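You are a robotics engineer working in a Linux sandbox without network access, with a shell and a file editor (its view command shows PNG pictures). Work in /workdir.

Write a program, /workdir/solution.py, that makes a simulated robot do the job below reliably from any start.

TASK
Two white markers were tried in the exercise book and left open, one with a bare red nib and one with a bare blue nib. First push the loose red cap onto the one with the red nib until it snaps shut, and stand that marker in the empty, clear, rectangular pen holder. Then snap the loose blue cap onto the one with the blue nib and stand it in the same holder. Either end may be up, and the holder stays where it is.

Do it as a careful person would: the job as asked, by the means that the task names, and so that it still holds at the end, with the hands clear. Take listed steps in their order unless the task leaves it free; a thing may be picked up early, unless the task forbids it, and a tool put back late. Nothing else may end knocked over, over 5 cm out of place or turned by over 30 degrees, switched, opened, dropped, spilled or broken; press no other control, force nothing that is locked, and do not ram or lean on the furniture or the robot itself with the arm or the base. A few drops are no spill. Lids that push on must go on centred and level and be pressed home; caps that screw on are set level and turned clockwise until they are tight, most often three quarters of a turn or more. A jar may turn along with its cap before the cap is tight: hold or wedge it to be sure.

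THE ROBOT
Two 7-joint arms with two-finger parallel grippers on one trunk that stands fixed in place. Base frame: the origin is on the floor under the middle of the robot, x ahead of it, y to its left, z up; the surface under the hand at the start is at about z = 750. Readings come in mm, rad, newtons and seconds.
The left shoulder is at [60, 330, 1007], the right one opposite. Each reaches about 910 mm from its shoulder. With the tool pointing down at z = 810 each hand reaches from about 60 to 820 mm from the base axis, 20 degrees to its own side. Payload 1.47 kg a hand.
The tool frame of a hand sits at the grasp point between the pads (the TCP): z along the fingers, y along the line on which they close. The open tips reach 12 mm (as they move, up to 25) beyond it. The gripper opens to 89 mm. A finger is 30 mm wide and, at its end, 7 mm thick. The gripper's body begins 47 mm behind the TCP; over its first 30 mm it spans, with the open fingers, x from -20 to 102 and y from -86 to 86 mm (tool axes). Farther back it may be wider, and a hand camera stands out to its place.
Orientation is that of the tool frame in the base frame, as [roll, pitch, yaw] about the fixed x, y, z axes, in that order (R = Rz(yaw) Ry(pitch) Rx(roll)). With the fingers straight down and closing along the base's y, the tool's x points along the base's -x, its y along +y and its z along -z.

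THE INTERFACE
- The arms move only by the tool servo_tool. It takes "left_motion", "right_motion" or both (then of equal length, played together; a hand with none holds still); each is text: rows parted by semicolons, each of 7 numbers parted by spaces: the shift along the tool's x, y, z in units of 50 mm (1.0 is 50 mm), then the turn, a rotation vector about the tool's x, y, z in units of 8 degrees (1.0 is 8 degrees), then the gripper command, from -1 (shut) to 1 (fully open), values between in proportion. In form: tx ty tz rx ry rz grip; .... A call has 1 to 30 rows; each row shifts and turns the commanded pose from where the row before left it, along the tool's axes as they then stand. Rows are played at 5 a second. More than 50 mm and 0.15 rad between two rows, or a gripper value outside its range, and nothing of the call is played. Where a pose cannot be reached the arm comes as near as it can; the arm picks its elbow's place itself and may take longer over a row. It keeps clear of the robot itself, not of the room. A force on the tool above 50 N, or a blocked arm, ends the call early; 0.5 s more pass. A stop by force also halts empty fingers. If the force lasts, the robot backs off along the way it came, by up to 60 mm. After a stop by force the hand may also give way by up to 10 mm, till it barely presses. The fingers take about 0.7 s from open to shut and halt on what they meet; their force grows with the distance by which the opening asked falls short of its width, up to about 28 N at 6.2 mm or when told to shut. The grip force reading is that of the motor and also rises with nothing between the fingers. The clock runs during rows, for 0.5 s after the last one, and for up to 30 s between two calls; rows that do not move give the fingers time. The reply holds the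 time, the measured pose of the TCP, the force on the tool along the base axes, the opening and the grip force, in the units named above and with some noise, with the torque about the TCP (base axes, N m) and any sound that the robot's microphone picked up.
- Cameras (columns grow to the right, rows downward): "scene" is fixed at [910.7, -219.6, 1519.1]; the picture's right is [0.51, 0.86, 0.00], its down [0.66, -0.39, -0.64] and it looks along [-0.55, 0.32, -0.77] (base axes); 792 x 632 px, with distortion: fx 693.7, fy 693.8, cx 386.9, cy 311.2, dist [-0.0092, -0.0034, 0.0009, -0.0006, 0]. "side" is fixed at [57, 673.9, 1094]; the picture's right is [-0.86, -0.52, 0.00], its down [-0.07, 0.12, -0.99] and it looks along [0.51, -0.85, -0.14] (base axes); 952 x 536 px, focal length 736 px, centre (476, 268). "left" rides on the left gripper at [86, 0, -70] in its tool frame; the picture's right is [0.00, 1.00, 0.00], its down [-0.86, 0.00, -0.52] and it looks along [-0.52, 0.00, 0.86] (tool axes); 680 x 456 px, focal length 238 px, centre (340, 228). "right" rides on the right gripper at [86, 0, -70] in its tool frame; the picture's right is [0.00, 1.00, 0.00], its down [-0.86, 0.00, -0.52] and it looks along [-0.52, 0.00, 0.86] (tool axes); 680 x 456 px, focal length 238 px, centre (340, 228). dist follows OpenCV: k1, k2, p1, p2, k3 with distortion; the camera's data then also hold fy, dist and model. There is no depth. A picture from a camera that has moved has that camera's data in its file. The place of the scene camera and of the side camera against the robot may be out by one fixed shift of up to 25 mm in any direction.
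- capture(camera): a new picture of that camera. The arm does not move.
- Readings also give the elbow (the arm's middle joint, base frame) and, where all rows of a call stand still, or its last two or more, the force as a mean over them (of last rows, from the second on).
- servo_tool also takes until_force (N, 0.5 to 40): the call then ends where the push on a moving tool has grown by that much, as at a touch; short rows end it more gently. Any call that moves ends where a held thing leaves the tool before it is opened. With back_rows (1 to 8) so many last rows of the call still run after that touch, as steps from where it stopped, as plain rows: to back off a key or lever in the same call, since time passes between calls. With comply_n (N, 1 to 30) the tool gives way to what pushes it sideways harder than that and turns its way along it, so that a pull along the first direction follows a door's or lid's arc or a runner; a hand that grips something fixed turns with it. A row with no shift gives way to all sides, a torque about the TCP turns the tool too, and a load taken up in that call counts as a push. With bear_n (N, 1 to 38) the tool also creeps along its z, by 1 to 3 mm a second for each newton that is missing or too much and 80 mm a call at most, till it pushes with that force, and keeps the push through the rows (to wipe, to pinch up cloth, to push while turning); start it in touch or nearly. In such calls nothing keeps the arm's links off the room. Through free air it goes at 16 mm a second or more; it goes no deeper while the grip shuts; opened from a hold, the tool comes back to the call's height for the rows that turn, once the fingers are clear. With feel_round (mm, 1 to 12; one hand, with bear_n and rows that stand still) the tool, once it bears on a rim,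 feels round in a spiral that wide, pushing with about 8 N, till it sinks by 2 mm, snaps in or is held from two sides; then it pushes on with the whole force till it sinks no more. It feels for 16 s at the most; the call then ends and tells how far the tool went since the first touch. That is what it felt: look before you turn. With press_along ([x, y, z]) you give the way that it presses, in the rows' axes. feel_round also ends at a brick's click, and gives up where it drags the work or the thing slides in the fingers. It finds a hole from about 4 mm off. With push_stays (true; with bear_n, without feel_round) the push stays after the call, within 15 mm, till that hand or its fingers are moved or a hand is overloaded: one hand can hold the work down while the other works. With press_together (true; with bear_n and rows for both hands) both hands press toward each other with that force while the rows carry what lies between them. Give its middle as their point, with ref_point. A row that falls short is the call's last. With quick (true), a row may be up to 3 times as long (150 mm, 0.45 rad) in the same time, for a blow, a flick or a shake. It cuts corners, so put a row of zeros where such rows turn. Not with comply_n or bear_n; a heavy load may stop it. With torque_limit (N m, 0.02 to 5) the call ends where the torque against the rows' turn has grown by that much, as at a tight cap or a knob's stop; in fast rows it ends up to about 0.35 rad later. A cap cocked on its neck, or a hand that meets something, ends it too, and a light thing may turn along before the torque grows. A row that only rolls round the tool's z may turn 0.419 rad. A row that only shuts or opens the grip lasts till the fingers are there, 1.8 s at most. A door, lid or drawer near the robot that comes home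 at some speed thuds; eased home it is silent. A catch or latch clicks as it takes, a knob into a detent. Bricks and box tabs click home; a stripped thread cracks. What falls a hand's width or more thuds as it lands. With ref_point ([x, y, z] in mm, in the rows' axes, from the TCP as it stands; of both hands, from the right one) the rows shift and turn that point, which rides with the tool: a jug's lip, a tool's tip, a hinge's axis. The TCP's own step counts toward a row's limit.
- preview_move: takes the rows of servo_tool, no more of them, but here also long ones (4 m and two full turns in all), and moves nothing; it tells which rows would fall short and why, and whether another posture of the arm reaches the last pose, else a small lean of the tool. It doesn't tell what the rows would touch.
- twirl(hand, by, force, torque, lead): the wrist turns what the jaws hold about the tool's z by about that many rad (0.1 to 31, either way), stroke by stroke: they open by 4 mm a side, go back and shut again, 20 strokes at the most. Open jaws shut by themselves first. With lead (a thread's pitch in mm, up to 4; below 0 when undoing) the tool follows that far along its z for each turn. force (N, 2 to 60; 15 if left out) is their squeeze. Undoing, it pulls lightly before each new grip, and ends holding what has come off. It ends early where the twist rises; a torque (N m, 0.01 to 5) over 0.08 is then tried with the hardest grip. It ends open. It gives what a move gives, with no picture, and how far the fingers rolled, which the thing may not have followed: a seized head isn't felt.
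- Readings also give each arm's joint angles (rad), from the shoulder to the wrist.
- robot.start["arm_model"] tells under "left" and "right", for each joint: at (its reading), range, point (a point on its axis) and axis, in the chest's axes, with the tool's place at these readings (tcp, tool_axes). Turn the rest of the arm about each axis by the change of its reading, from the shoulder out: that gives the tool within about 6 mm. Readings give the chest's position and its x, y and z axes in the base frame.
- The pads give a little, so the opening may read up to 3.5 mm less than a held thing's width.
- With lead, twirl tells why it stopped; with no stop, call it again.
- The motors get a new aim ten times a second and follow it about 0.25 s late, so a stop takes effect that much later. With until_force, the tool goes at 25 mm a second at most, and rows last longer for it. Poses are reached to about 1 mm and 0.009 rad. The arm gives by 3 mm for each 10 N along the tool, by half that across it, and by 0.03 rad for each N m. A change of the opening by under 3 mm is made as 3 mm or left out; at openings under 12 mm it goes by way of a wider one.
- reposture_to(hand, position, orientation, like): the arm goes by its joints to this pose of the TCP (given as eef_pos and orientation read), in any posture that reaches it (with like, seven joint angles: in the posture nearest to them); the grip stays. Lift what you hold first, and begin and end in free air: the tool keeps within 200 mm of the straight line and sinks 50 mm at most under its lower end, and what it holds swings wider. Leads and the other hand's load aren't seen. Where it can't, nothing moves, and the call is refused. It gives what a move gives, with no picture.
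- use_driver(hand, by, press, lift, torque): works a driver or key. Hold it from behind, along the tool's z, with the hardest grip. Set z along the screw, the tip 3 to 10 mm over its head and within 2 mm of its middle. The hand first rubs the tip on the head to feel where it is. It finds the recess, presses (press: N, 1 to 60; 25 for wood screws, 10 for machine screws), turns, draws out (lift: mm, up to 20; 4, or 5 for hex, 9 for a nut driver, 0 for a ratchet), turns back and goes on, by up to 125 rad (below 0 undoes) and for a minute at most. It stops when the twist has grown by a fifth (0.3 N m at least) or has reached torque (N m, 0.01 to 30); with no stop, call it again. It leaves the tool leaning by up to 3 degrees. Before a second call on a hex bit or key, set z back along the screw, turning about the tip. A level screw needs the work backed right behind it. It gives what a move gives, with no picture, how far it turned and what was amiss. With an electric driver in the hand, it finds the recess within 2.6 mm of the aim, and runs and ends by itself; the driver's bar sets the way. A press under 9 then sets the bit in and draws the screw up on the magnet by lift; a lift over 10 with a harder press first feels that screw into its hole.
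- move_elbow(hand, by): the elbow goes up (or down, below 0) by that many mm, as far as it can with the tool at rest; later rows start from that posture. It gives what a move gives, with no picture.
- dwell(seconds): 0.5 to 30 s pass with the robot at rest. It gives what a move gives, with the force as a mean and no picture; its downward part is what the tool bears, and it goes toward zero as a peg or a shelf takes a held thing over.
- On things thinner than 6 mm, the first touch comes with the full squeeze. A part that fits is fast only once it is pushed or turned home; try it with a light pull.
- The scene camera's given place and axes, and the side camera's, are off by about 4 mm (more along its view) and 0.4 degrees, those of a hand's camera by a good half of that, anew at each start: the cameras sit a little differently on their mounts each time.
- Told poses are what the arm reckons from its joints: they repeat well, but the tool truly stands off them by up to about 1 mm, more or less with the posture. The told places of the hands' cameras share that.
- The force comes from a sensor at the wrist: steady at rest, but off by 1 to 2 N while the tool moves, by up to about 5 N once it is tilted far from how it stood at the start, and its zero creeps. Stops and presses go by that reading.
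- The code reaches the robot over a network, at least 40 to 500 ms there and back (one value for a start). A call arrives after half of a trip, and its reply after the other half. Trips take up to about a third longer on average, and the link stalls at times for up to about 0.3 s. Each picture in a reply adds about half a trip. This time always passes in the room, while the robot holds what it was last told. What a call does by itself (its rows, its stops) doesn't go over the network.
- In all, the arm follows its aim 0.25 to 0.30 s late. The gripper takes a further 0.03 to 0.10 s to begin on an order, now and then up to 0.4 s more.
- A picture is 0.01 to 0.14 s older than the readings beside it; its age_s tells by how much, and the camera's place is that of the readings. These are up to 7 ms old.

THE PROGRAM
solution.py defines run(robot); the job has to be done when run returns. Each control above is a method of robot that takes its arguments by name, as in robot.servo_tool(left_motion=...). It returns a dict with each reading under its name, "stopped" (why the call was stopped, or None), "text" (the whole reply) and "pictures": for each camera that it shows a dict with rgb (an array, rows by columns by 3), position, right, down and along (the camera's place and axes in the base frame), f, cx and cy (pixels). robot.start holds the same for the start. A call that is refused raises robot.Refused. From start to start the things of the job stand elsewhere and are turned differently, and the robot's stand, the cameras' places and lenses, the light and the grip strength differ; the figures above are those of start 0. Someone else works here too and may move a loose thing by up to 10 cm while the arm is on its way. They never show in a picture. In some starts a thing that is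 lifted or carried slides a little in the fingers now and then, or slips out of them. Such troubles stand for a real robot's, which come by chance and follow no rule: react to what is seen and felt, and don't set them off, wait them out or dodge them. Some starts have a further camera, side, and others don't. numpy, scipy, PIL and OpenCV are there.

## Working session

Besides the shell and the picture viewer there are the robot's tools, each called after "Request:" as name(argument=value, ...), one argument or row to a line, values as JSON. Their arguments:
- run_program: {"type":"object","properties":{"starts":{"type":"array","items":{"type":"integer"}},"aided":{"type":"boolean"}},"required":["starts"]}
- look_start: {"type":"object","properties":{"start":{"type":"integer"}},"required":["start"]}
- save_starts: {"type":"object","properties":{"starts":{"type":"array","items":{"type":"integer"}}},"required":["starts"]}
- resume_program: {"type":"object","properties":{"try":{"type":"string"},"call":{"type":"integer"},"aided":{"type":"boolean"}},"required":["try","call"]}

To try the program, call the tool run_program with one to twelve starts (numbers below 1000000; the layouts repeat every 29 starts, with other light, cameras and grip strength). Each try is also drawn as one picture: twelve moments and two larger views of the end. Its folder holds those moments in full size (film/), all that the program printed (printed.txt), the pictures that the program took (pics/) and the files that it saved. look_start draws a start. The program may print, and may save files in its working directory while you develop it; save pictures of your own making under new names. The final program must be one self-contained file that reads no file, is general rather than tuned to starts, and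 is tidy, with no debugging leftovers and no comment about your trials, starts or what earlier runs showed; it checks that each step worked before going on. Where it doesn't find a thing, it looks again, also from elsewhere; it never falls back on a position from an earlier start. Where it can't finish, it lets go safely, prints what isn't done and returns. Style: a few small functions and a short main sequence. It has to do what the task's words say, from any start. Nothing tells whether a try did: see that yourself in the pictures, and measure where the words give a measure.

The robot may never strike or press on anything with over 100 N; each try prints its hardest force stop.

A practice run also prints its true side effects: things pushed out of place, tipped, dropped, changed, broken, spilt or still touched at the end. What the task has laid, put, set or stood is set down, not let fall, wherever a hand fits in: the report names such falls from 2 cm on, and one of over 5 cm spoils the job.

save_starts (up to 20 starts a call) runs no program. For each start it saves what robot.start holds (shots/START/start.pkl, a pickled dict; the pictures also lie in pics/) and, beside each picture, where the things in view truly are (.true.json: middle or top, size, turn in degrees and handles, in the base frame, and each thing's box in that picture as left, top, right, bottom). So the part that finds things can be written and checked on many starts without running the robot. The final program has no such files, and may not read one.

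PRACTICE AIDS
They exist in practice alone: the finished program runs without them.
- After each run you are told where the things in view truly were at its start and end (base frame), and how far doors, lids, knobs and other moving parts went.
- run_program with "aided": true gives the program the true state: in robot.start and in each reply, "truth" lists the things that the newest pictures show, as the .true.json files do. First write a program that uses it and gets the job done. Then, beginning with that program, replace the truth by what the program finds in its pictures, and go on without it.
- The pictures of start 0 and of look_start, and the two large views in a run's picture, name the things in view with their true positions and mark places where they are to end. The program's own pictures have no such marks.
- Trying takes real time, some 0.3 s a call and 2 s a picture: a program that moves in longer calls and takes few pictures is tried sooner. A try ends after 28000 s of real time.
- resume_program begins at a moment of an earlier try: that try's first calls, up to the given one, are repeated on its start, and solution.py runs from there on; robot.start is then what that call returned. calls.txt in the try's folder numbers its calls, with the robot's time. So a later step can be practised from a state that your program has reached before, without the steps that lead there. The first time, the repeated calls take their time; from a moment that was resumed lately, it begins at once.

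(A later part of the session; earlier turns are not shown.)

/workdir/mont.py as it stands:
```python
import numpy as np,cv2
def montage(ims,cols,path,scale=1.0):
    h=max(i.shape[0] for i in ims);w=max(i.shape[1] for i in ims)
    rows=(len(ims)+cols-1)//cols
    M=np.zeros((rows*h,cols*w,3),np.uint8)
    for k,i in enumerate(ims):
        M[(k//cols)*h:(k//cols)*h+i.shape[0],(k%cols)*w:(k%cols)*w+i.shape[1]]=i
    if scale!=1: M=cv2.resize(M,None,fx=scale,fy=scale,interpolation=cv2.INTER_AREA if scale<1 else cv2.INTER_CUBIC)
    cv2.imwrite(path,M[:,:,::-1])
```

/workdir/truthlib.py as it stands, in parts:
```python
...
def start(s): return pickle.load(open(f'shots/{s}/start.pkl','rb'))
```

View /workdir/v/m1.png

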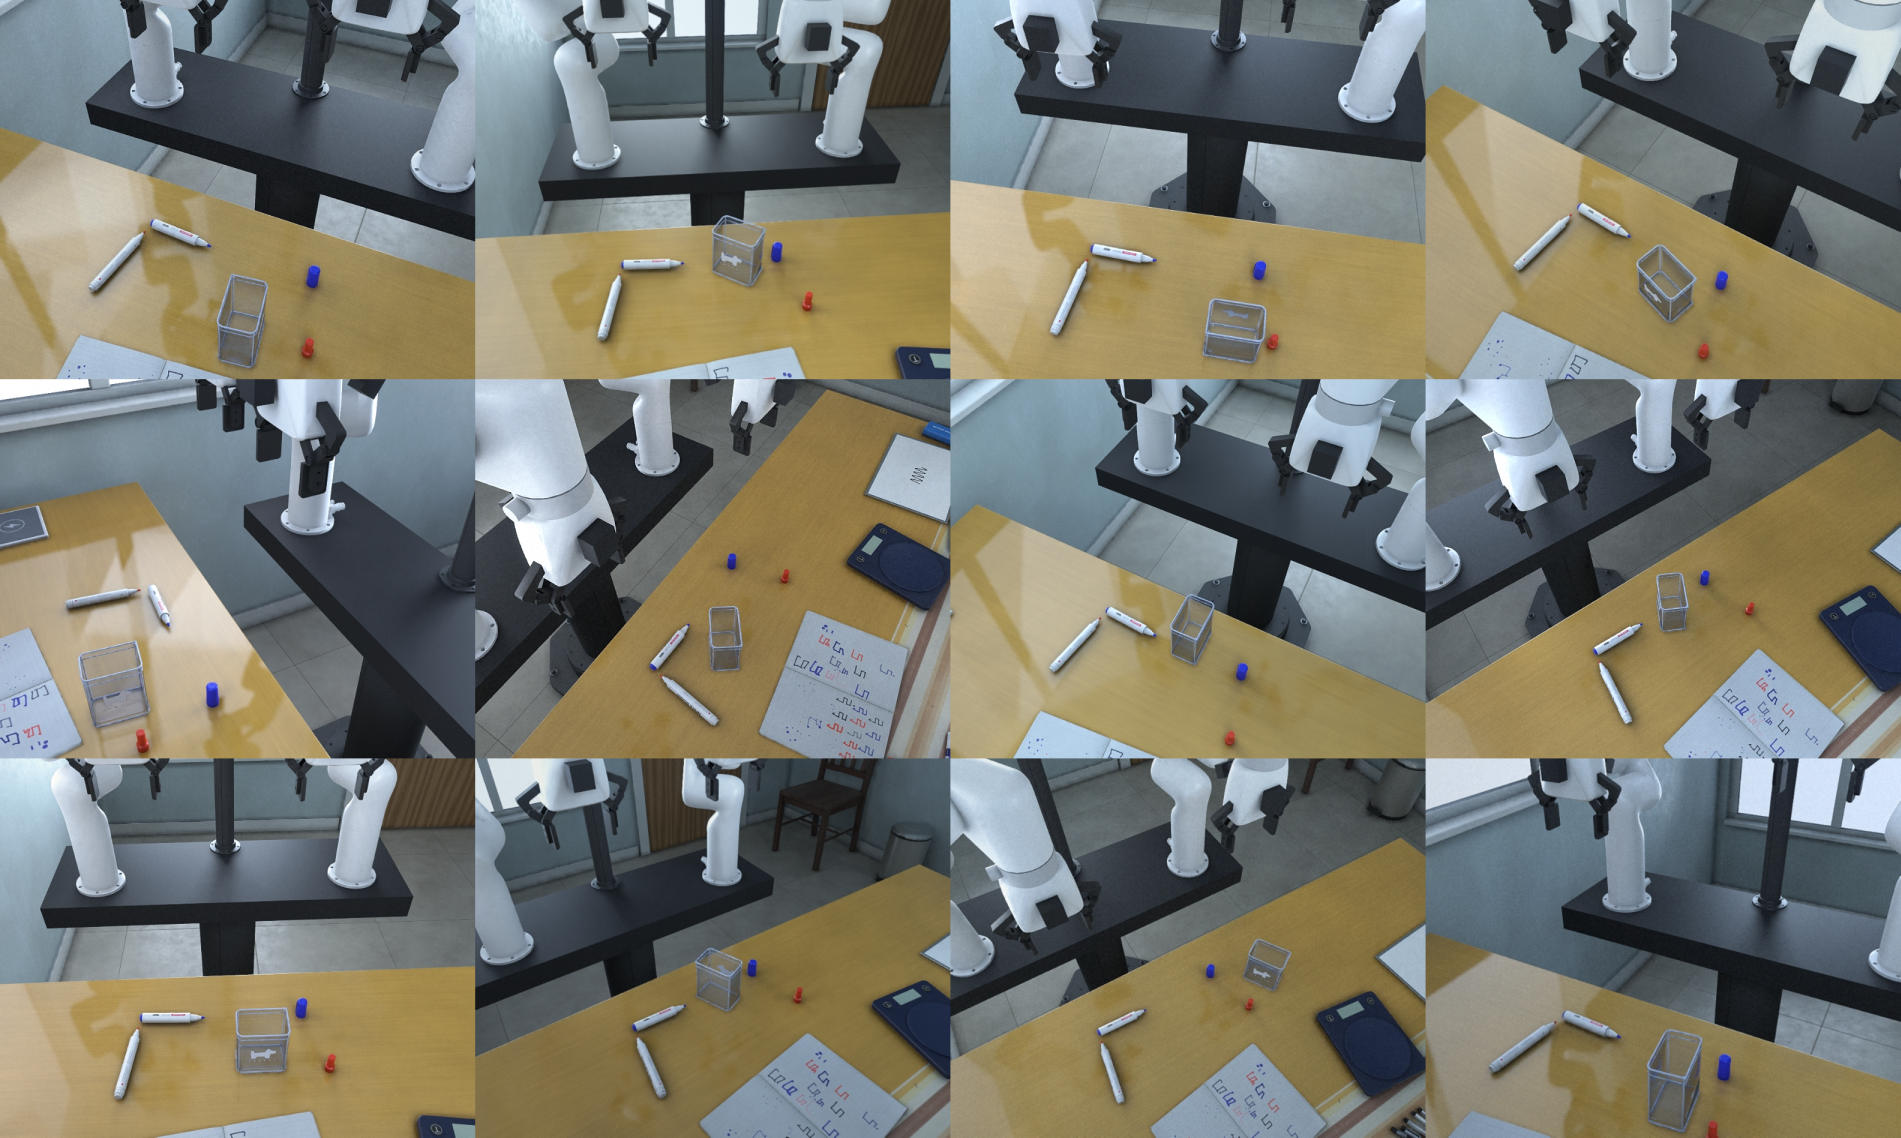

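View /workdir/v/m2.png

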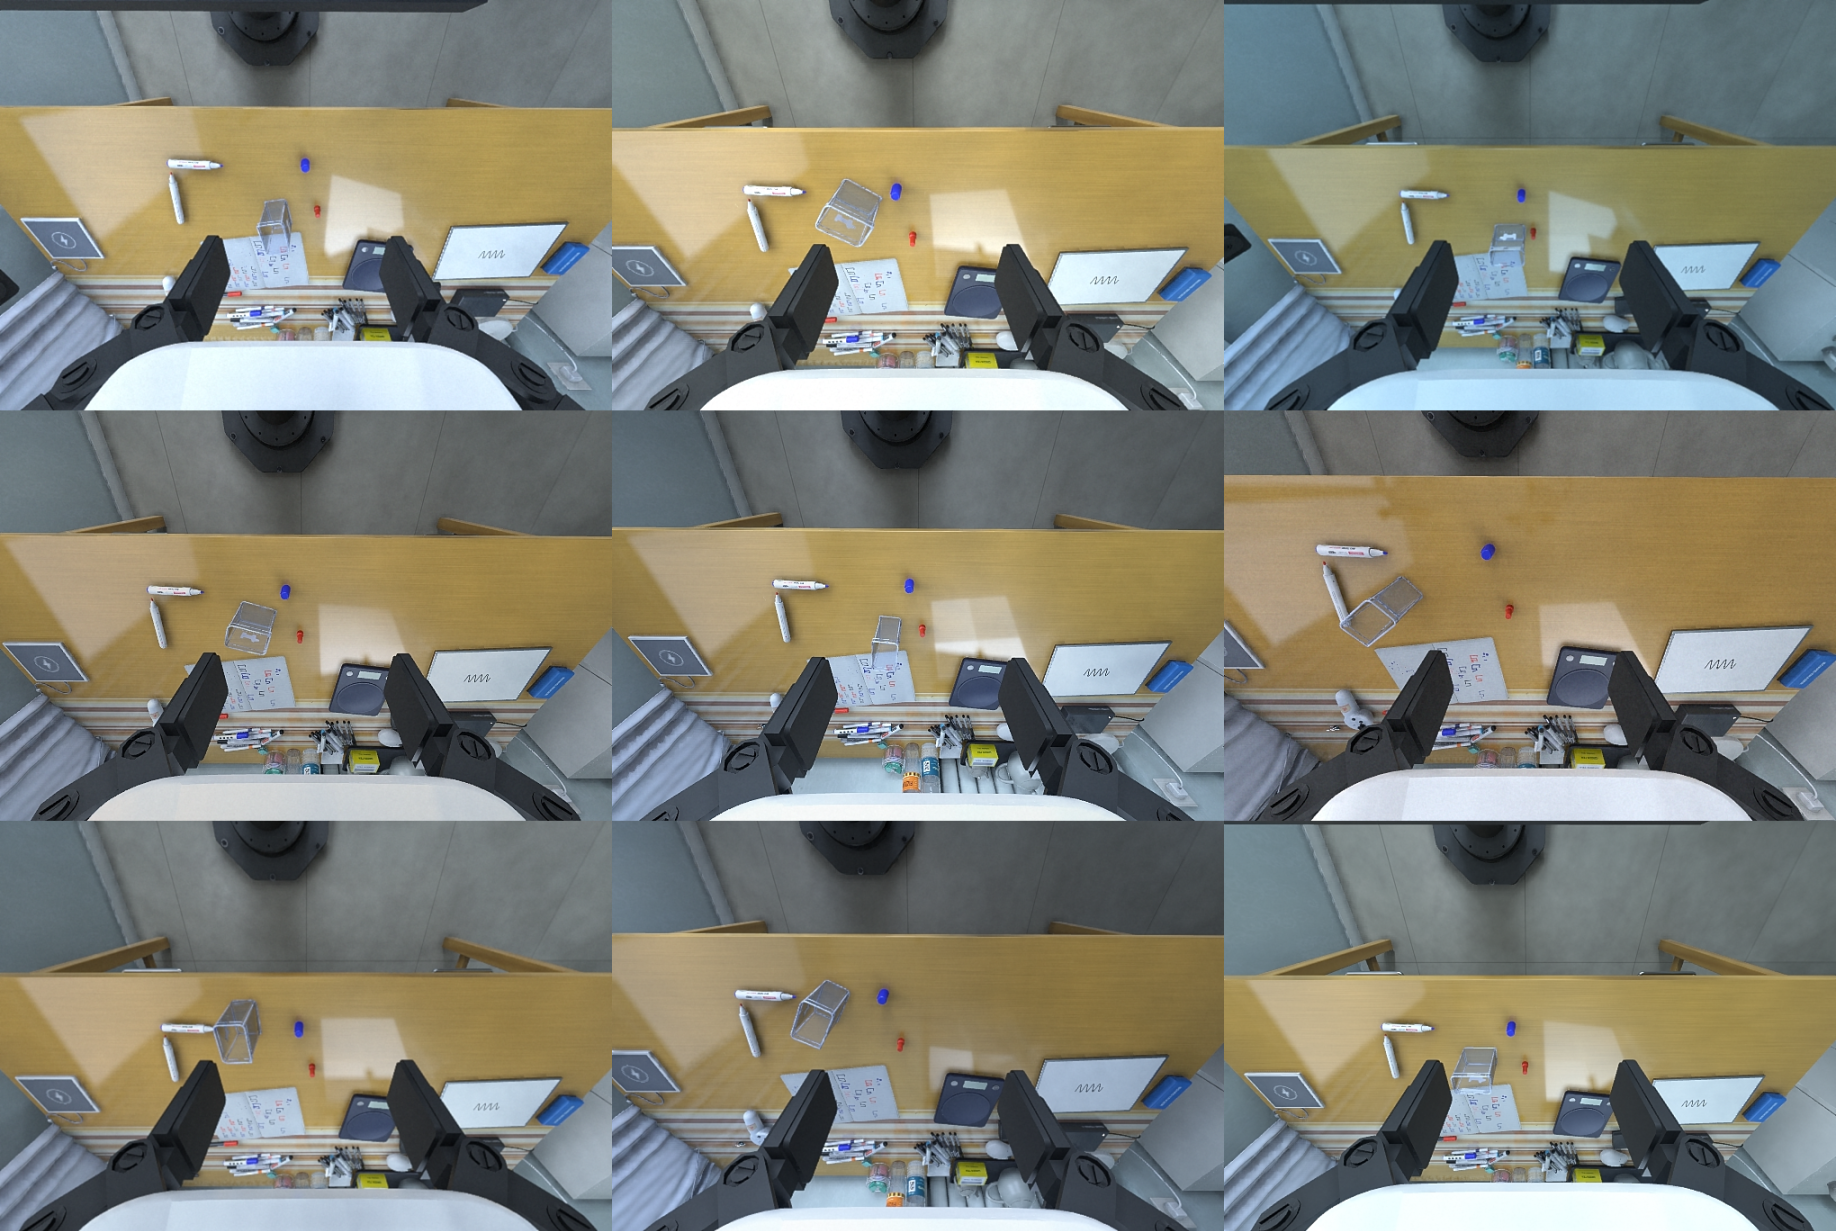

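View /workdir/v/m3.png

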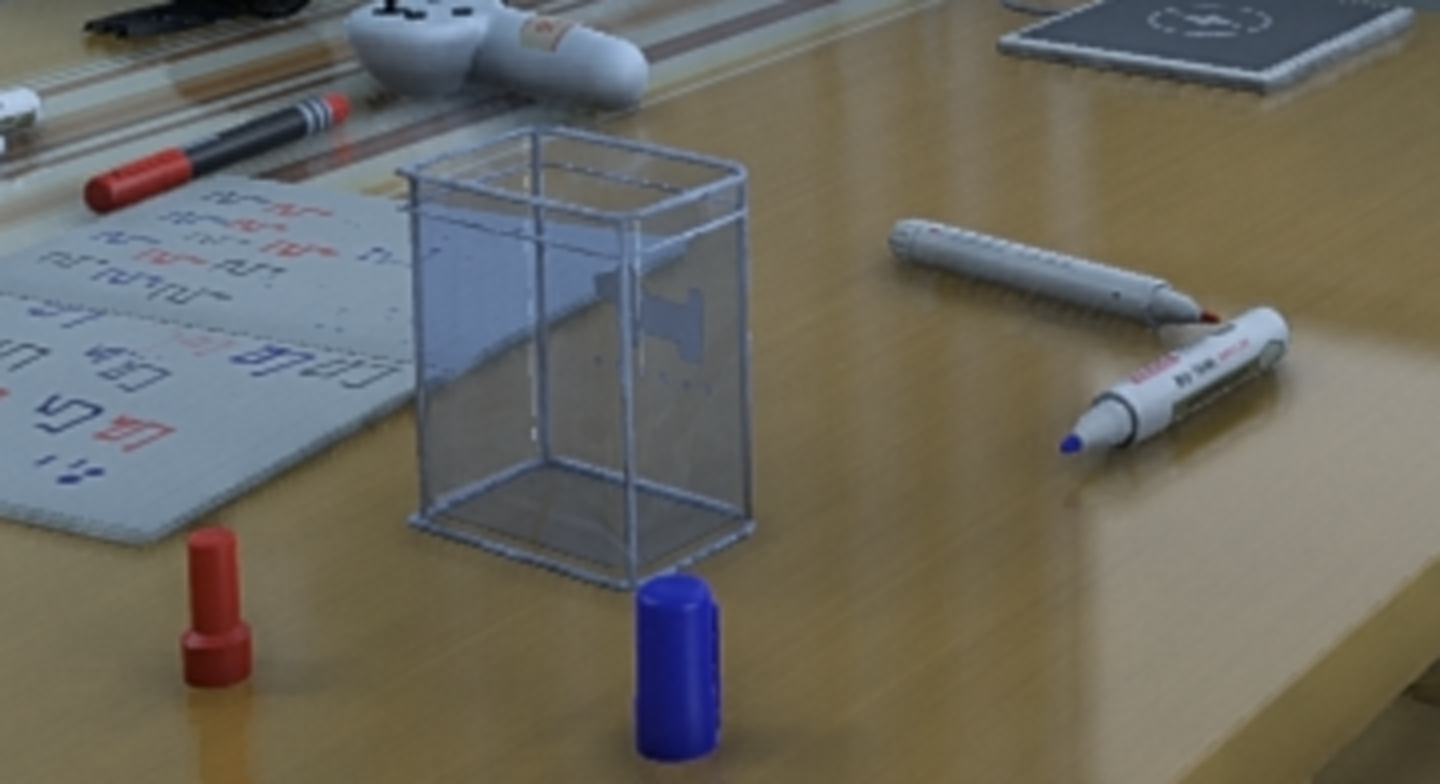

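```bash
cd /workdir; cat > explib.py <<'E'
import numpy as np, cv2, pickle
from scipy.spatial.transform import Rotation as Rot
np.set_printoptions(precision=2,suppress=True,linewidth=160)
def unit(v): v=np.asarray(v,float); return v/np.linalg.norm(v)
def frame(x,z):
    z=unit(z); x=np.asarray(x,float); x=unit(x-z*(x@z)); return np.column_stack([x,np.cross(z,x),z])
def down(deg): a=np.radians(deg); return frame([np.cos(a),np.sin(a),0],[0,0,-1])
class Bot:
    def __init__(s,robot):
        s.r=robot; s.last=robot.start; s.grip={h:(1.0 if s.last[h+'_opening']>80 else -1.0) for h in('left','right')}; s.n=0
    def pose(s,h): return np.array(s.last[h+'_eef_pos'],float),Rot.from_euler('xyz',s.last[h+'_orientation']).as_matrix()
    def rows(s,h,p1,R1,n):
        p0,R0=s.pose(h); rv=Rot.from_matrix(R0.T@R1).as_rotvec(); out=[]; R=R0
        for i in range(n):
            d=R.T@(p1-p0)/n; out.append([*(d/50),*(np.degrees(rv/n)/8),s.grip[h]]); R=R@Rot.from_rotvec(rv/n).as_matrix()
        return out
    def txt(s,rows): return ';'.join(' '.join('%.5f'%v for v in r) for r in rows)
    def go(s,step=35,turn=0.13,opts={},**tg):
        n=1
        for h,(p,R) in list(tg.items()):
            p0,R0=s.pose(h); R=R0 if R is None else R; tg[h]=(np.array(p,float),R)
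            n=max(n,int(np.ceil(np.linalg.norm(p-p0)/step)),int(np.ceil(Rot.from_matrix(R0.T@R).magnitude()/turn)))
        rows={h:s.rows(h,p,R,n) for h,(p,R) in tg.items()}
        for i in range(0,n,30):
            s.last=s.r.servo_tool(**{h+'_motion':s.txt(r[i:i+30]) for h,r in rows.items()},**opts)
            if s.last['stopped']: print('STOPPED',s.last['stopped']); break
        for h,(p,R) in tg.items():
            q,Q=s.pose(h); print('go',h,p,'err',q-p,'%.3f'%Rot.from_matrix(Q.T@R).magnitude(),'F',s.last[h+'_wrist_force'],'q',s.last[h+'_joint angles'],'t',s.last['clock'],'pics',list(s.last.get('pictures',{})))
    def jaw(s,h,g,n=1):
        s.grip[h]=g; s.last=s.r.servo_tool(**{h+'_motion':s.txt([[0]*6+[g]]*n)}); print('jaw',h,g,s.last[h+'_opening'],s.last[h+'_finger_force'],s.last[h+'_wrist_force'])
    def cap(s,c,name=None):
        r=s.r.capture(camera=c); s.last={**s.last,**r}; pic=r['pictures'][c]
        if name: pickle.dump(dict(r),open(name+'.pkl','wb')); cv2.imwrite(name+'.png',pic['rgb'][:,:,::-1])
        return pic
    def truth(s):
        t=s.last.get('truth'); return t
E
cat > solution.py <<'E'
from explib import *
def run(robot):
    b=Bot(robot)
    print(robot.start.get('truth'))
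    b.go(right=([560,-150,900],down(180)),left=([560,230,930],down(180)))
    print(b.last['text'])
    print(b.last.keys())
    b.cap('right','a_r'); b.cap('left','a_l')
    print(b.last['text'])
    b.go(right=([570,-141,800],down(170)),left=([600,200,830],down(180)))
    b.cap('right','b_r'); b.cap('left','b_l')
    b.cap('scene','b_s');b.cap('side','b_d')
    b.go(right=([483,-70,860],down(170)),left=([600,200,900],down(180)))
    b.go(right=([483,-70,800],down(86)),left=([480,175,900],down(180)))
    b.go(left=([480,175,820],down(180)))
    b.cap('right','c_r'); b.cap('left','c_l')
    print(b.truth())
E
```

```text
(no output)
```

Request:
run_program(
  starts=[19],
  aided=true,
)

```text
start 19: the program crashed; ended at 0 s after 0 calls; force stops 0; side effects: none; picture: runs/003_start19/film.png
truly, at the start (base frame, mm): red whiteboard marker middle [620.0, -191.0, 758.0], turned 117.0 degrees; pen holder middle [682.0, -80.0, 801.0], turned 11.0 degrees; blue big-tank marker middle [533.0, -120.0, 759.0], turned 86.0 degrees; blue big-tank marker cap middle [530.0, 119.0, 769.0], turned -90.0 degrees; red whiteboard marker cap middle [650.0, 150.0, 768.0], turned -90.0 degrees
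truly, at the end (base frame, mm): red whiteboard marker middle [620.0, -191.0, 758.0], turned 117.0 degrees; pen holder middle [682.0, -80.0, 801.0], turned 11.0 degrees; blue big-tank marker middle [533.0, -120.0, 759.0], turned 86.0 degrees; blue big-tank marker cap middle [530.0, 119.0, 769.0], turned -90.0 degrees; red whiteboard marker cap middle [650.0, 150.0, 768.0], turned -90.0 degrees
Traceback (most recent call last):
  File "solution.py", line 1, in <module>
    from explib import *
ModuleNotFoundError: No module named 'explib'
```

```bash
cd /workdir; sed 1d solution.py > exp.py; cat explib.py exp.py > solution.py
```

```text
(no output)
```

Request:
run_program(
  starts=[0],
  aided=true,
)

```text
start 0: the program ran to its end; ended at 12 s after 13 calls; force stops 0; side effects: none; picture: runs/004_start0/film.png
truly, at the start (base frame, mm): red whiteboard marker middle [570.0, -141.0, 758.0], turned 117.0 degrees; pen holder middle [581.0, 85.0, 801.0], turned 178.0 degrees; blue big-tank marker middle [483.0, -70.0, 759.0], turned 86.0 degrees; blue big-tank marker cap middle [480.0, 169.0, 769.0], turned -90.0 degrees; red whiteboard marker cap middle [600.0, 200.0, 768.0], turned -90.0 degrees
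truly, at the end (base frame, mm): red whiteboard marker middle [570.0, -141.0, 758.0], turned 117.0 degrees; pen holder middle [581.0, 85.0, 801.0], turned 178.0 degrees; blue big-tank marker middle [483.0, -70.0, 759.0], turned 86.0 degrees; blue big-tank marker cap middle [480.0, 169.0, 769.0], turned -90.0 degrees; red whiteboard marker cap middle [600.0, 200.0, 768.0], turned -90.0 degrees; right desk drawer middle [579.0, -170.0, 652.0], slid to 0.0 (shut 0.0, open 320.0); scale tare key middle [723.0, 335.0, 766.0], slid to -0.0 (shut 0.0, open 2.0); exercise book's left page middle [789.0, 99.0, 754.0], its own corners [[677.0, 154.0, 753.0], [694.0, 17.0, 752.0], [902.0, 44.0, 752.0], [885.0, 180.0, 756.0]], 100% lying open; exercise book cover middle [790.0, 97.0, 752.0], turned to 0.0 degrees (shut 180.0, open 0.0); exercise book's right page middle [807.0, -40.0, 754.0], its own corners [[694.0, 15.0, 752.0], [711.0, -121.0, 754.0], [920.0, -95.0, 753.0], [902.0, 42.0, 752.0]], 100% lying open; exercise book middle [807.0, -41.0, 752.0], turned -83.0 degrees; scale power key middle [738.0, 446.0, 766.0], slid to -0.0 (shut 0.0, open 2.0); desk scale middle [806.0, 379.0, 759.0], turned -98.0 degrees
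truly, parts that move: right desk drawer slides from 0 (shut) to 320 (open) mm: 0 at the start, 0 to 0 on the way, 0 at the end; scale tare key slides from 0 (shut) to 2 (open) mm: -0 at the start, -0 to -0 on the way, -0 at the end; exercise book cover turns from 180 (shut) to 0 (open) degrees: 0 at the start, 0 to 0 on the way, 0 at the end; scale power key slides from 0 (shut) to 2 (open) mm: -0 at the start, -0 to -0 on the way, -0 at the end
1, 0.171, -0.326, 2.309, 0.087, 0.674, -2.852] t 12.1 pics []
[{'name': 'red whiteboard marker', 'centre': [570.0, -141.0, 758.0], 'size': [16.0, 16.0, 141.0], 'yaw': 117.0, 'tilt': 90, 'foot_top_z': [750.0, 766.0]}, {'name': 'pen holder', 'centre': [581.0, 85.0, 801.0], 'size': [84.0, 55.0, 102.0], 'yaw': 178.0, 'tilt': 0, 'foot_top_z': [750.0, 852.0]}, {'name': 'blue big-tank marker', 'centre': [483.0, -70.0, 759.0], 'size': [18.0, 18.0, 120.0], 'yaw': 86.0, 'tilt': 90, 'foot_top_z': [750.0, 768.0]}, {'name': 'blue big-tank marker cap', 'centre': [480.0, 169.0, 769.0], 'size': [20.0, 19.0, 39.0], 'yaw': -90.0, 'tilt': 0, 'foot_top_z': [750.0, 789.0]}, {'name': 'red whiteboard marker cap', 'centre': [600.0, 200.0, 768.0], 'size': [16.0, 16.0, 36.0], 'yaw': -90.0, 'tilt': 0, 'foot_top_z': [750.0, 786.0]}, {'name': 'right desk drawer', 'centre': [579.0, -170.0, 652.0], 'handles': [[382.0, -170.0, 668.0]], 'moves': 'slides', 'axis': [-1.0, 0.0, 0.0], 'now': 0.0, 'shut_open': [0.0, 320.0]}, {'name': 'scale tare key', 'centre': [723.0, 335.0, 766.0], 'handles': [[723.0, 335.0, 768.0]], 'moves': 'slides', 'axis': [0.0, 0.0, -1.0], 'now': -0.0, 'shut_open': [0.0, 2.0]}, {'name': "exercise book's left page", 'centre': [789.0, 99.0, 754.0], 'corners': [[902.0, 44.0, 752.0], [885.0, 180.0, 756.0], [677.0, 154.0, 753.0], [694.0, 17.0, 752.0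]], 'top_z': 756.0, 'own_corners': [[677.0, 154.0, 753.0], [694.0, 17.0, 752.0], [902.0, 44.0, 752.0], [885.0, 180.0, 756.0]], 'lies_open': 1.0}, {'name': 'exercise book cover', 'centre': [790.0, 97.0, 752.0], 'handles': [[781.0, 163.0, 751.0]], 'moves': 'turns', 'axis': [0.99, 0.13, 0.0], 'pivot': [694.0, 16.0, 755.0], 'now': 0.0, 'shut_open': [180.0, 0.0]}, {'name': "exercise book's right page", 'centre': [807.0, -40.0, 754.0], 'corners': [[920.0, -95.0, 753.0], [902.0, 42.0, 752.0], [694.0, 15.0, 752.0], [711.0, -121.0, 754.0]], 'top_z': 755.0, 'own_corners': [[694.0, 15.0, 752.0], [711.0, -121.0, 754.0], [920.0, -95.0, 753.0], [902.0, 42.0, 752.0]], 'lies_open': 1.0}, {'name': 'exercise book', 'centre': [807.0, -41.0, 752.0], 'size': [142.0, 214.0, 4.0], 'yaw': -83.0, 'tilt': 0, 'foot_top_z': [750.0, 754.0]}, {'name': 'scale power key', 'centre': [738.0, 446.0, 766.0], 'handles': [[738.0, 446.0, 768.0]], 'moves': 'slides', 'axis': [0.0, 0.0, -1.0], 'now': -0.0, 'shut_open': [0.0, 2.0]}, {'name': 'desk scale', 'centre': [806.0, 379.0, 759.0], 'size': [156.0, 196.0, 19.0], 'yaw': -98.0, 'tilt': 0, 'foot_top_z': [750.0, 769.0]}]
```

```bash
cd /workdir; ls . runs/004_start0 runs/004_start0/*/; cut -c1-400 runs/004_start0/printed.txt; cat runs/004_start0/calls.txt | cut -c1-200
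```

```text
.:
exp.py
explib.py
mont.py
pics
runs
shots
solution.py
start0
truthlib.py
v

runs/004_start0:
a_l.pkl
a_l.png
a_r.pkl
a_r.png
b_d.pkl
b_d.png
b_l.pkl
b_l.png
b_r.pkl
b_r.png
b_s.pkl
b_s.png
c_l.pkl
c_l.png
c_r.pkl
c_r.png
calls.txt
film
film.png
pics
printed.txt
solution.py

runs/004_start0/film/:
00_0s.png
01_0s.png
02_5s.png
03_5s.png
04_5s.png
05_5s.png
06_5s.png
07_11s.png
08_11s.png
09_11s.png
10_12s.png
11_12s.png

runs/004_start0/pics/:
000_left.json
000_left.png
000_right.json
000_right.png
000_scene.json
000_scene.png
000_side.json
000_side.png
002_right.json
002_right.png
003_left.json
003_left.png
006_right.json
006_right.png
007_left.json
007_left.png
008_scene.json
008_scene.png
009_side.json
009_side.png
014_right.json
014_right.png
015_left.json
015_left.png
[{'name': 'red whiteboard marker', 'centre': [570.0, -141.0, 758.0], 'size': [16.0, 16.0, 141.0], 'yaw': 117.0, 'tilt': 90, 'foot_top_z': [750.0, 766.0]}, {'name': 'pen holder', 'centre': [581.0, 85.0, 801.0], 'size': [84.0, 55.0, 102.0], 'yaw': 178.0, 'tilt': 0, 'foot_top_z': [750.0, 852.0]}, {'name': 'blue big-tank marker', 'centre': [483.0, -70.0, 759.0], 'size': [18.0, 18.0, 120.0], 'yaw': 86.
go right [ 560. -150.  900.] err [-0.2  0.2  0.6] 0.001 F [0.0, 0.1, -0.4] q [0.829, 0.307, -0.529, 1.895, 0.185, 0.988, -2.923] t 3.2 pics []
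go left [560. 230. 930.] err [ 0.2 -0.1  0.6] 0.001 F [0.2, -0.1, -0.3] q [0.843, 0.213, -0.689, 1.943, 0.157, 1.038, -3.058] t 3.2 pics []
clock: 3.2
left_eef_pos: [560.2, 229.9, 930.6]
left_orientation: [3.141, 0.0, 3.142]
left_wrist_force: [0.2, -0.1, -0.3]
left_wrist_torque: [0.01, 0.03, 0.0]
left_opening: 88.8
left_finger_force: 0.1
left_joint angles: [0.843, 0.213, -0.689, 1.943, 0.157, 1.038, -3.058]
left_elbow: [152.1, 276.0, 1285.1]
right_eef_pos: [559.8, -149.8, 900.6]
right_orientation: [3.141, 0.0, 3.141]
right_wrist_force: [0.0, 0.1, -0.4]
right_wrist_torque: [-0.01, 0.01, 0.0]
right_opening: 88.8
right_finger_force: 0.0
right_joint angles: [0.829, 0.307, -0.529, 1.895, 0.185, 0.988, -2.923]
right_elbow: [168.8, -251.1, 1272.8]
left joints allow a turn about the tool's z of: [0.0, -6.283]
right joints allow a turn about the tool's z of: [6.283, -0.175]
chest position: [0.1, 0.0, 1007.0]
chest axes: [[1.0, 0.0, 0.0], [0.0, 1.0, 0.0], [0.0, 0.0, 1.0]]
dict_keys(['stopped', 'text', 'clock', 'left_eef_pos', 'left_orientation', 'left_wrist_force', 'left_wrist_torque', 'left_opening', 'left_finger_force', 'left_joint angles', 'left_elbow', 'right_eef_pos', 'right_orientation', 'right_wrist_force', 'right_wrist_torque', 'right_opening', 'right_finger_force', 'right_joint angles', 'right_elbow', "left joints allow a turn about the tool's z of", "righ
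taken
go right [ 570. -141.  800.] err [ 0.   0.3 -0.2] 0.003 F [-0.3, -0.1, -0.5] q [0.796, 0.518, -0.478, 1.922, 0.33, 0.777, -2.834] t 5.1 pics []
go left [600. 200. 830.] err [-0.6 -0.2 -0.8] 0.001 F [0.1, -0.2, -0.5] q [0.585, 0.476, -0.387, 1.859, 0.232, 0.852, -3.06] t 5.1 pics []
go right [483. -70. 860.] err [ 0.2 -0.7  0.4] 0.004 F [0.2, -0.2, -0.1] q [1.063, 0.257, -0.536, 2.086, 0.171, 0.843, -2.543] t 7.8 pics []
go left [600. 200. 900.] err [ 0.  -0.5 -0.1] 0.001 F [0.3, -0.2, 0.0] q [0.59, 0.372, -0.401, 1.787, 0.168, 1.016, -3.018] t 7.8 pics []
go right [483. -70. 800.] err [ 0.3  1.1 -0.2] 0.008 F [0.2, 0.2, -0.3] q [1.237, 0.449, -0.71, 2.105, 0.436, 0.742, -1.26] t 10.9 pics []
go left [480. 175. 900.] err [ 0.3  1.2 -0.4] 0.003 F [0.4, 0.1, -0.2] q [0.703, 0.01, -0.354, 2.236, 0.003, 0.895, -2.794] t 10.9 pics []
go left [480. 175. 820.] err [ 0.4 -0.4  0.4] 0.002 F [0.2, -0.1, -0.1] q [0.681, 0.171, -0.326, 2.309, 0.087, 0.674, -2.852] t 12.1 pics []
[{'name': 'red whiteboard marker', 'centre': [570.0, -141.0, 758.0], 'size': [16.0, 16.0, 141.0], 'yaw': 117.0, 'tilt': 90, 'foot_top_z': [750.0, 766.0]}, {'name': 'pen holder', 'centre': [581.0, 85.0, 801.0], 'size': [84.0, 55.0, 102.0], 'yaw': 178.0, 'tilt': 0, 'foot_top_z': [750.0, 852.0]}, {'name': 'blue big-tank marker', 'centre': [483.0, -70.0, 759.0], 'size': [18.0, 18.0, 120.0], 'yaw': 86.
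1 3.2 s servo_tool
2 3.3 s capture
3 3.5 s capture
4 5.1 s servo_tool
5 5.2 s capture
6 5.3 s capture
7 5.4 s capture
8 5.6 s capture
9 7.8 s servo_tool
10 10.9 s servo_tool
11 12.1 s servo_tool
12 12.2 s capture
13 12.3 s capture
```

```bash
cd /workdir; python3 -c "
from mont import *
L=lambda n:cv2.imread('runs/004_start0/'+n+'.png')[:,:,::-1]
montage([L(n) for n in ['a_r','a_l','b_r','b_l','c_r','c_l']],2,'v/m1.png',1.3)
montage([L(n) for n in ['b_s','b_d']],2,'v/m2.png',1)
"
```

```text
(no output)
```

View /workdir/v/m1.png

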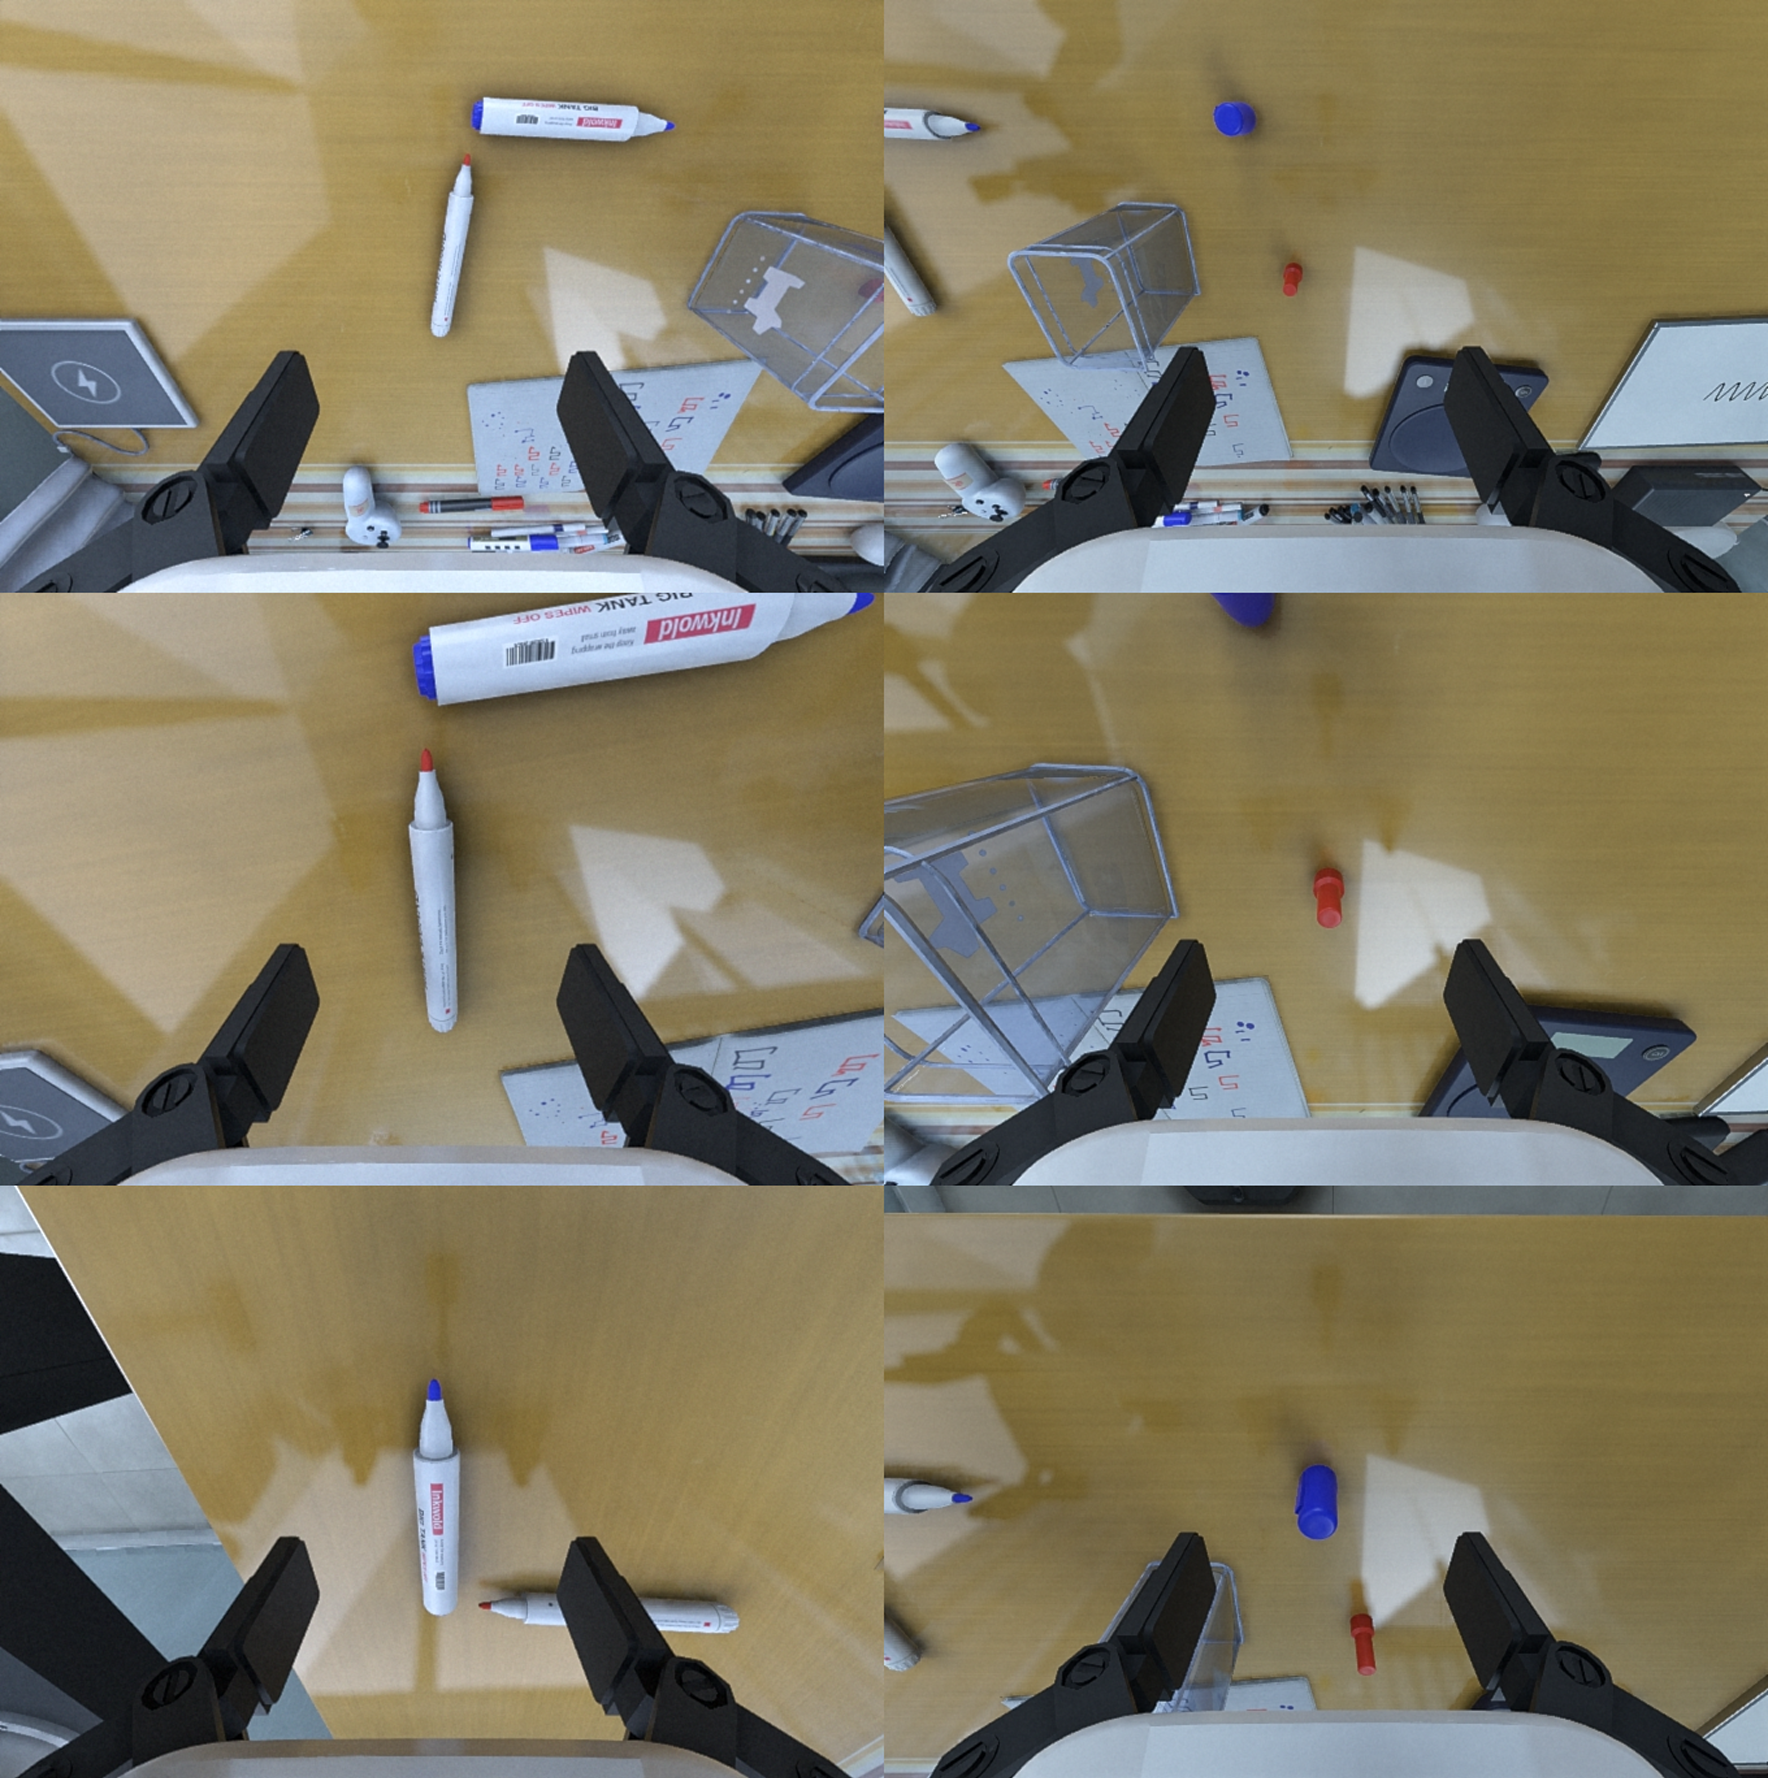

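View /workdir/v/m2.png

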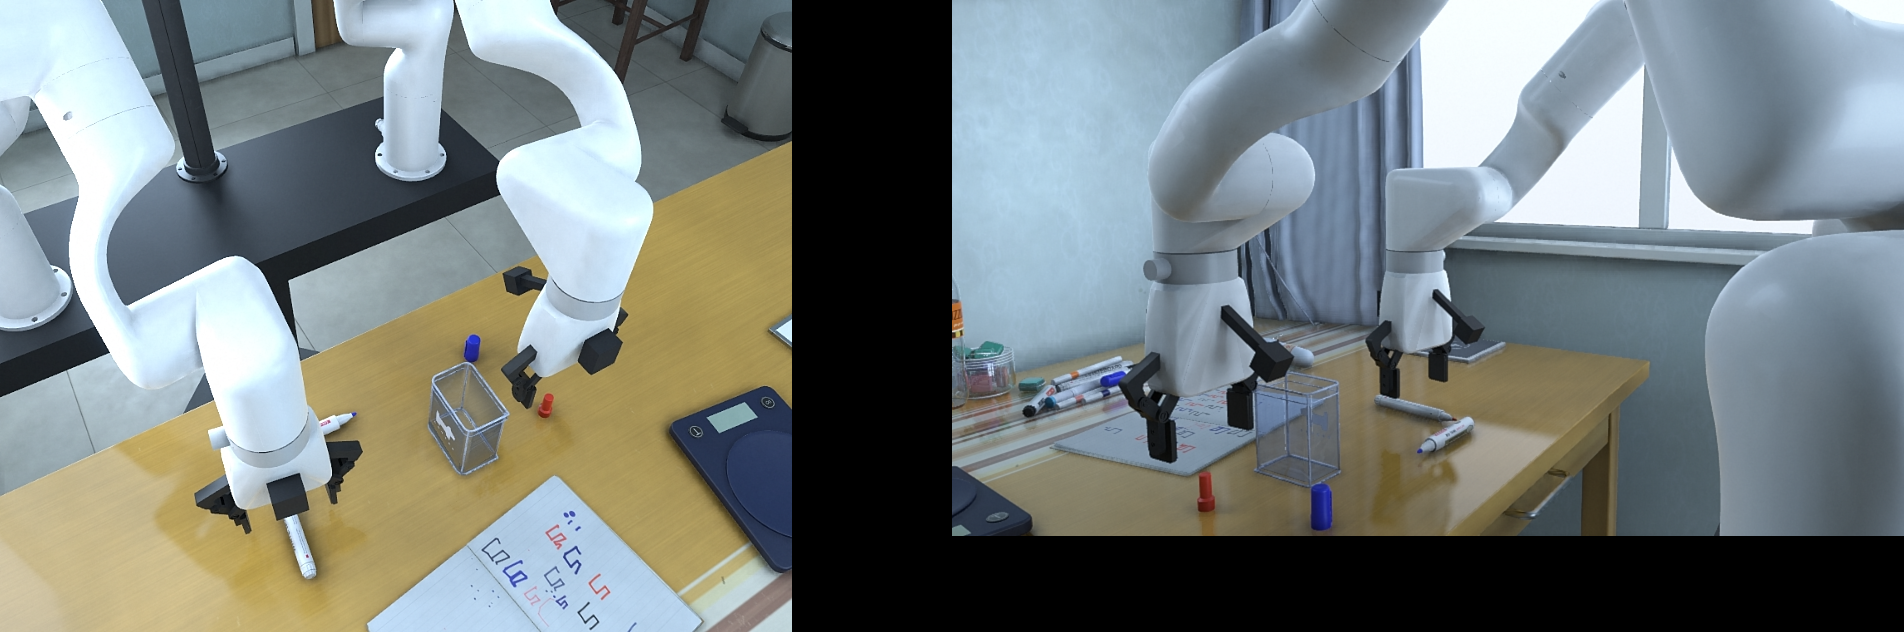

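```bash
cd /workdir; cat > exp.py <<'E'
def show(b,cam='scene'):
    b.cap(cam)
    for t in b.truth():
        if 'marker' in t['name']: print('   ',t['name'],t['centre'],t['yaw'],t['tilt'],t['foot_top_z'])
def run(robot):
    b=Bot(robot)
    b.grip['right']=0; b.grip['left']=0
    b.go(right=([570,-141,850],down(171.5)),left=([560,230,930],down(270)))
    b.go(left=([600,200,930],down(360)))
    b.go(left=([600,200,930],down(90)))
    b.go(right=([570,-141,777],down(171.5)),left=([600,200,789],down(90)))
    b.cap('right','a_r'); b.cap('left','a_l'); b.cap('side','a_d')
    b.jaw('right',-1); b.jaw('left',-1)
    b.cap('right','b_r'); b.cap('left','b_l'); b.cap('side','b_d')
    b.go(right=([540,-200,900],down(90)),left=([600,200,960],down(90)))
    show(b)
    RV=frame([0,0,1],[0.5,0.866,0])
    b.go(right=([480,-60,900],RV),left=([520,100,1030],down(60)))
    show(b)
    ax=np.array([480,-60,0])+RV[:,2]*19
    b.go(left=([ax[0],ax[1],900+70+39+20],down(60)))
    b.go(left=([ax[0],ax[1],900+70+39+15],down(60)))
    b.cap('right','c_r'); b.cap('left','c_l'); b.cap('side','c_d');b.cap('scene','c_s')
    show(b)
E
cat explib.py exp.py > solution.py
```

```text
(no output)
```

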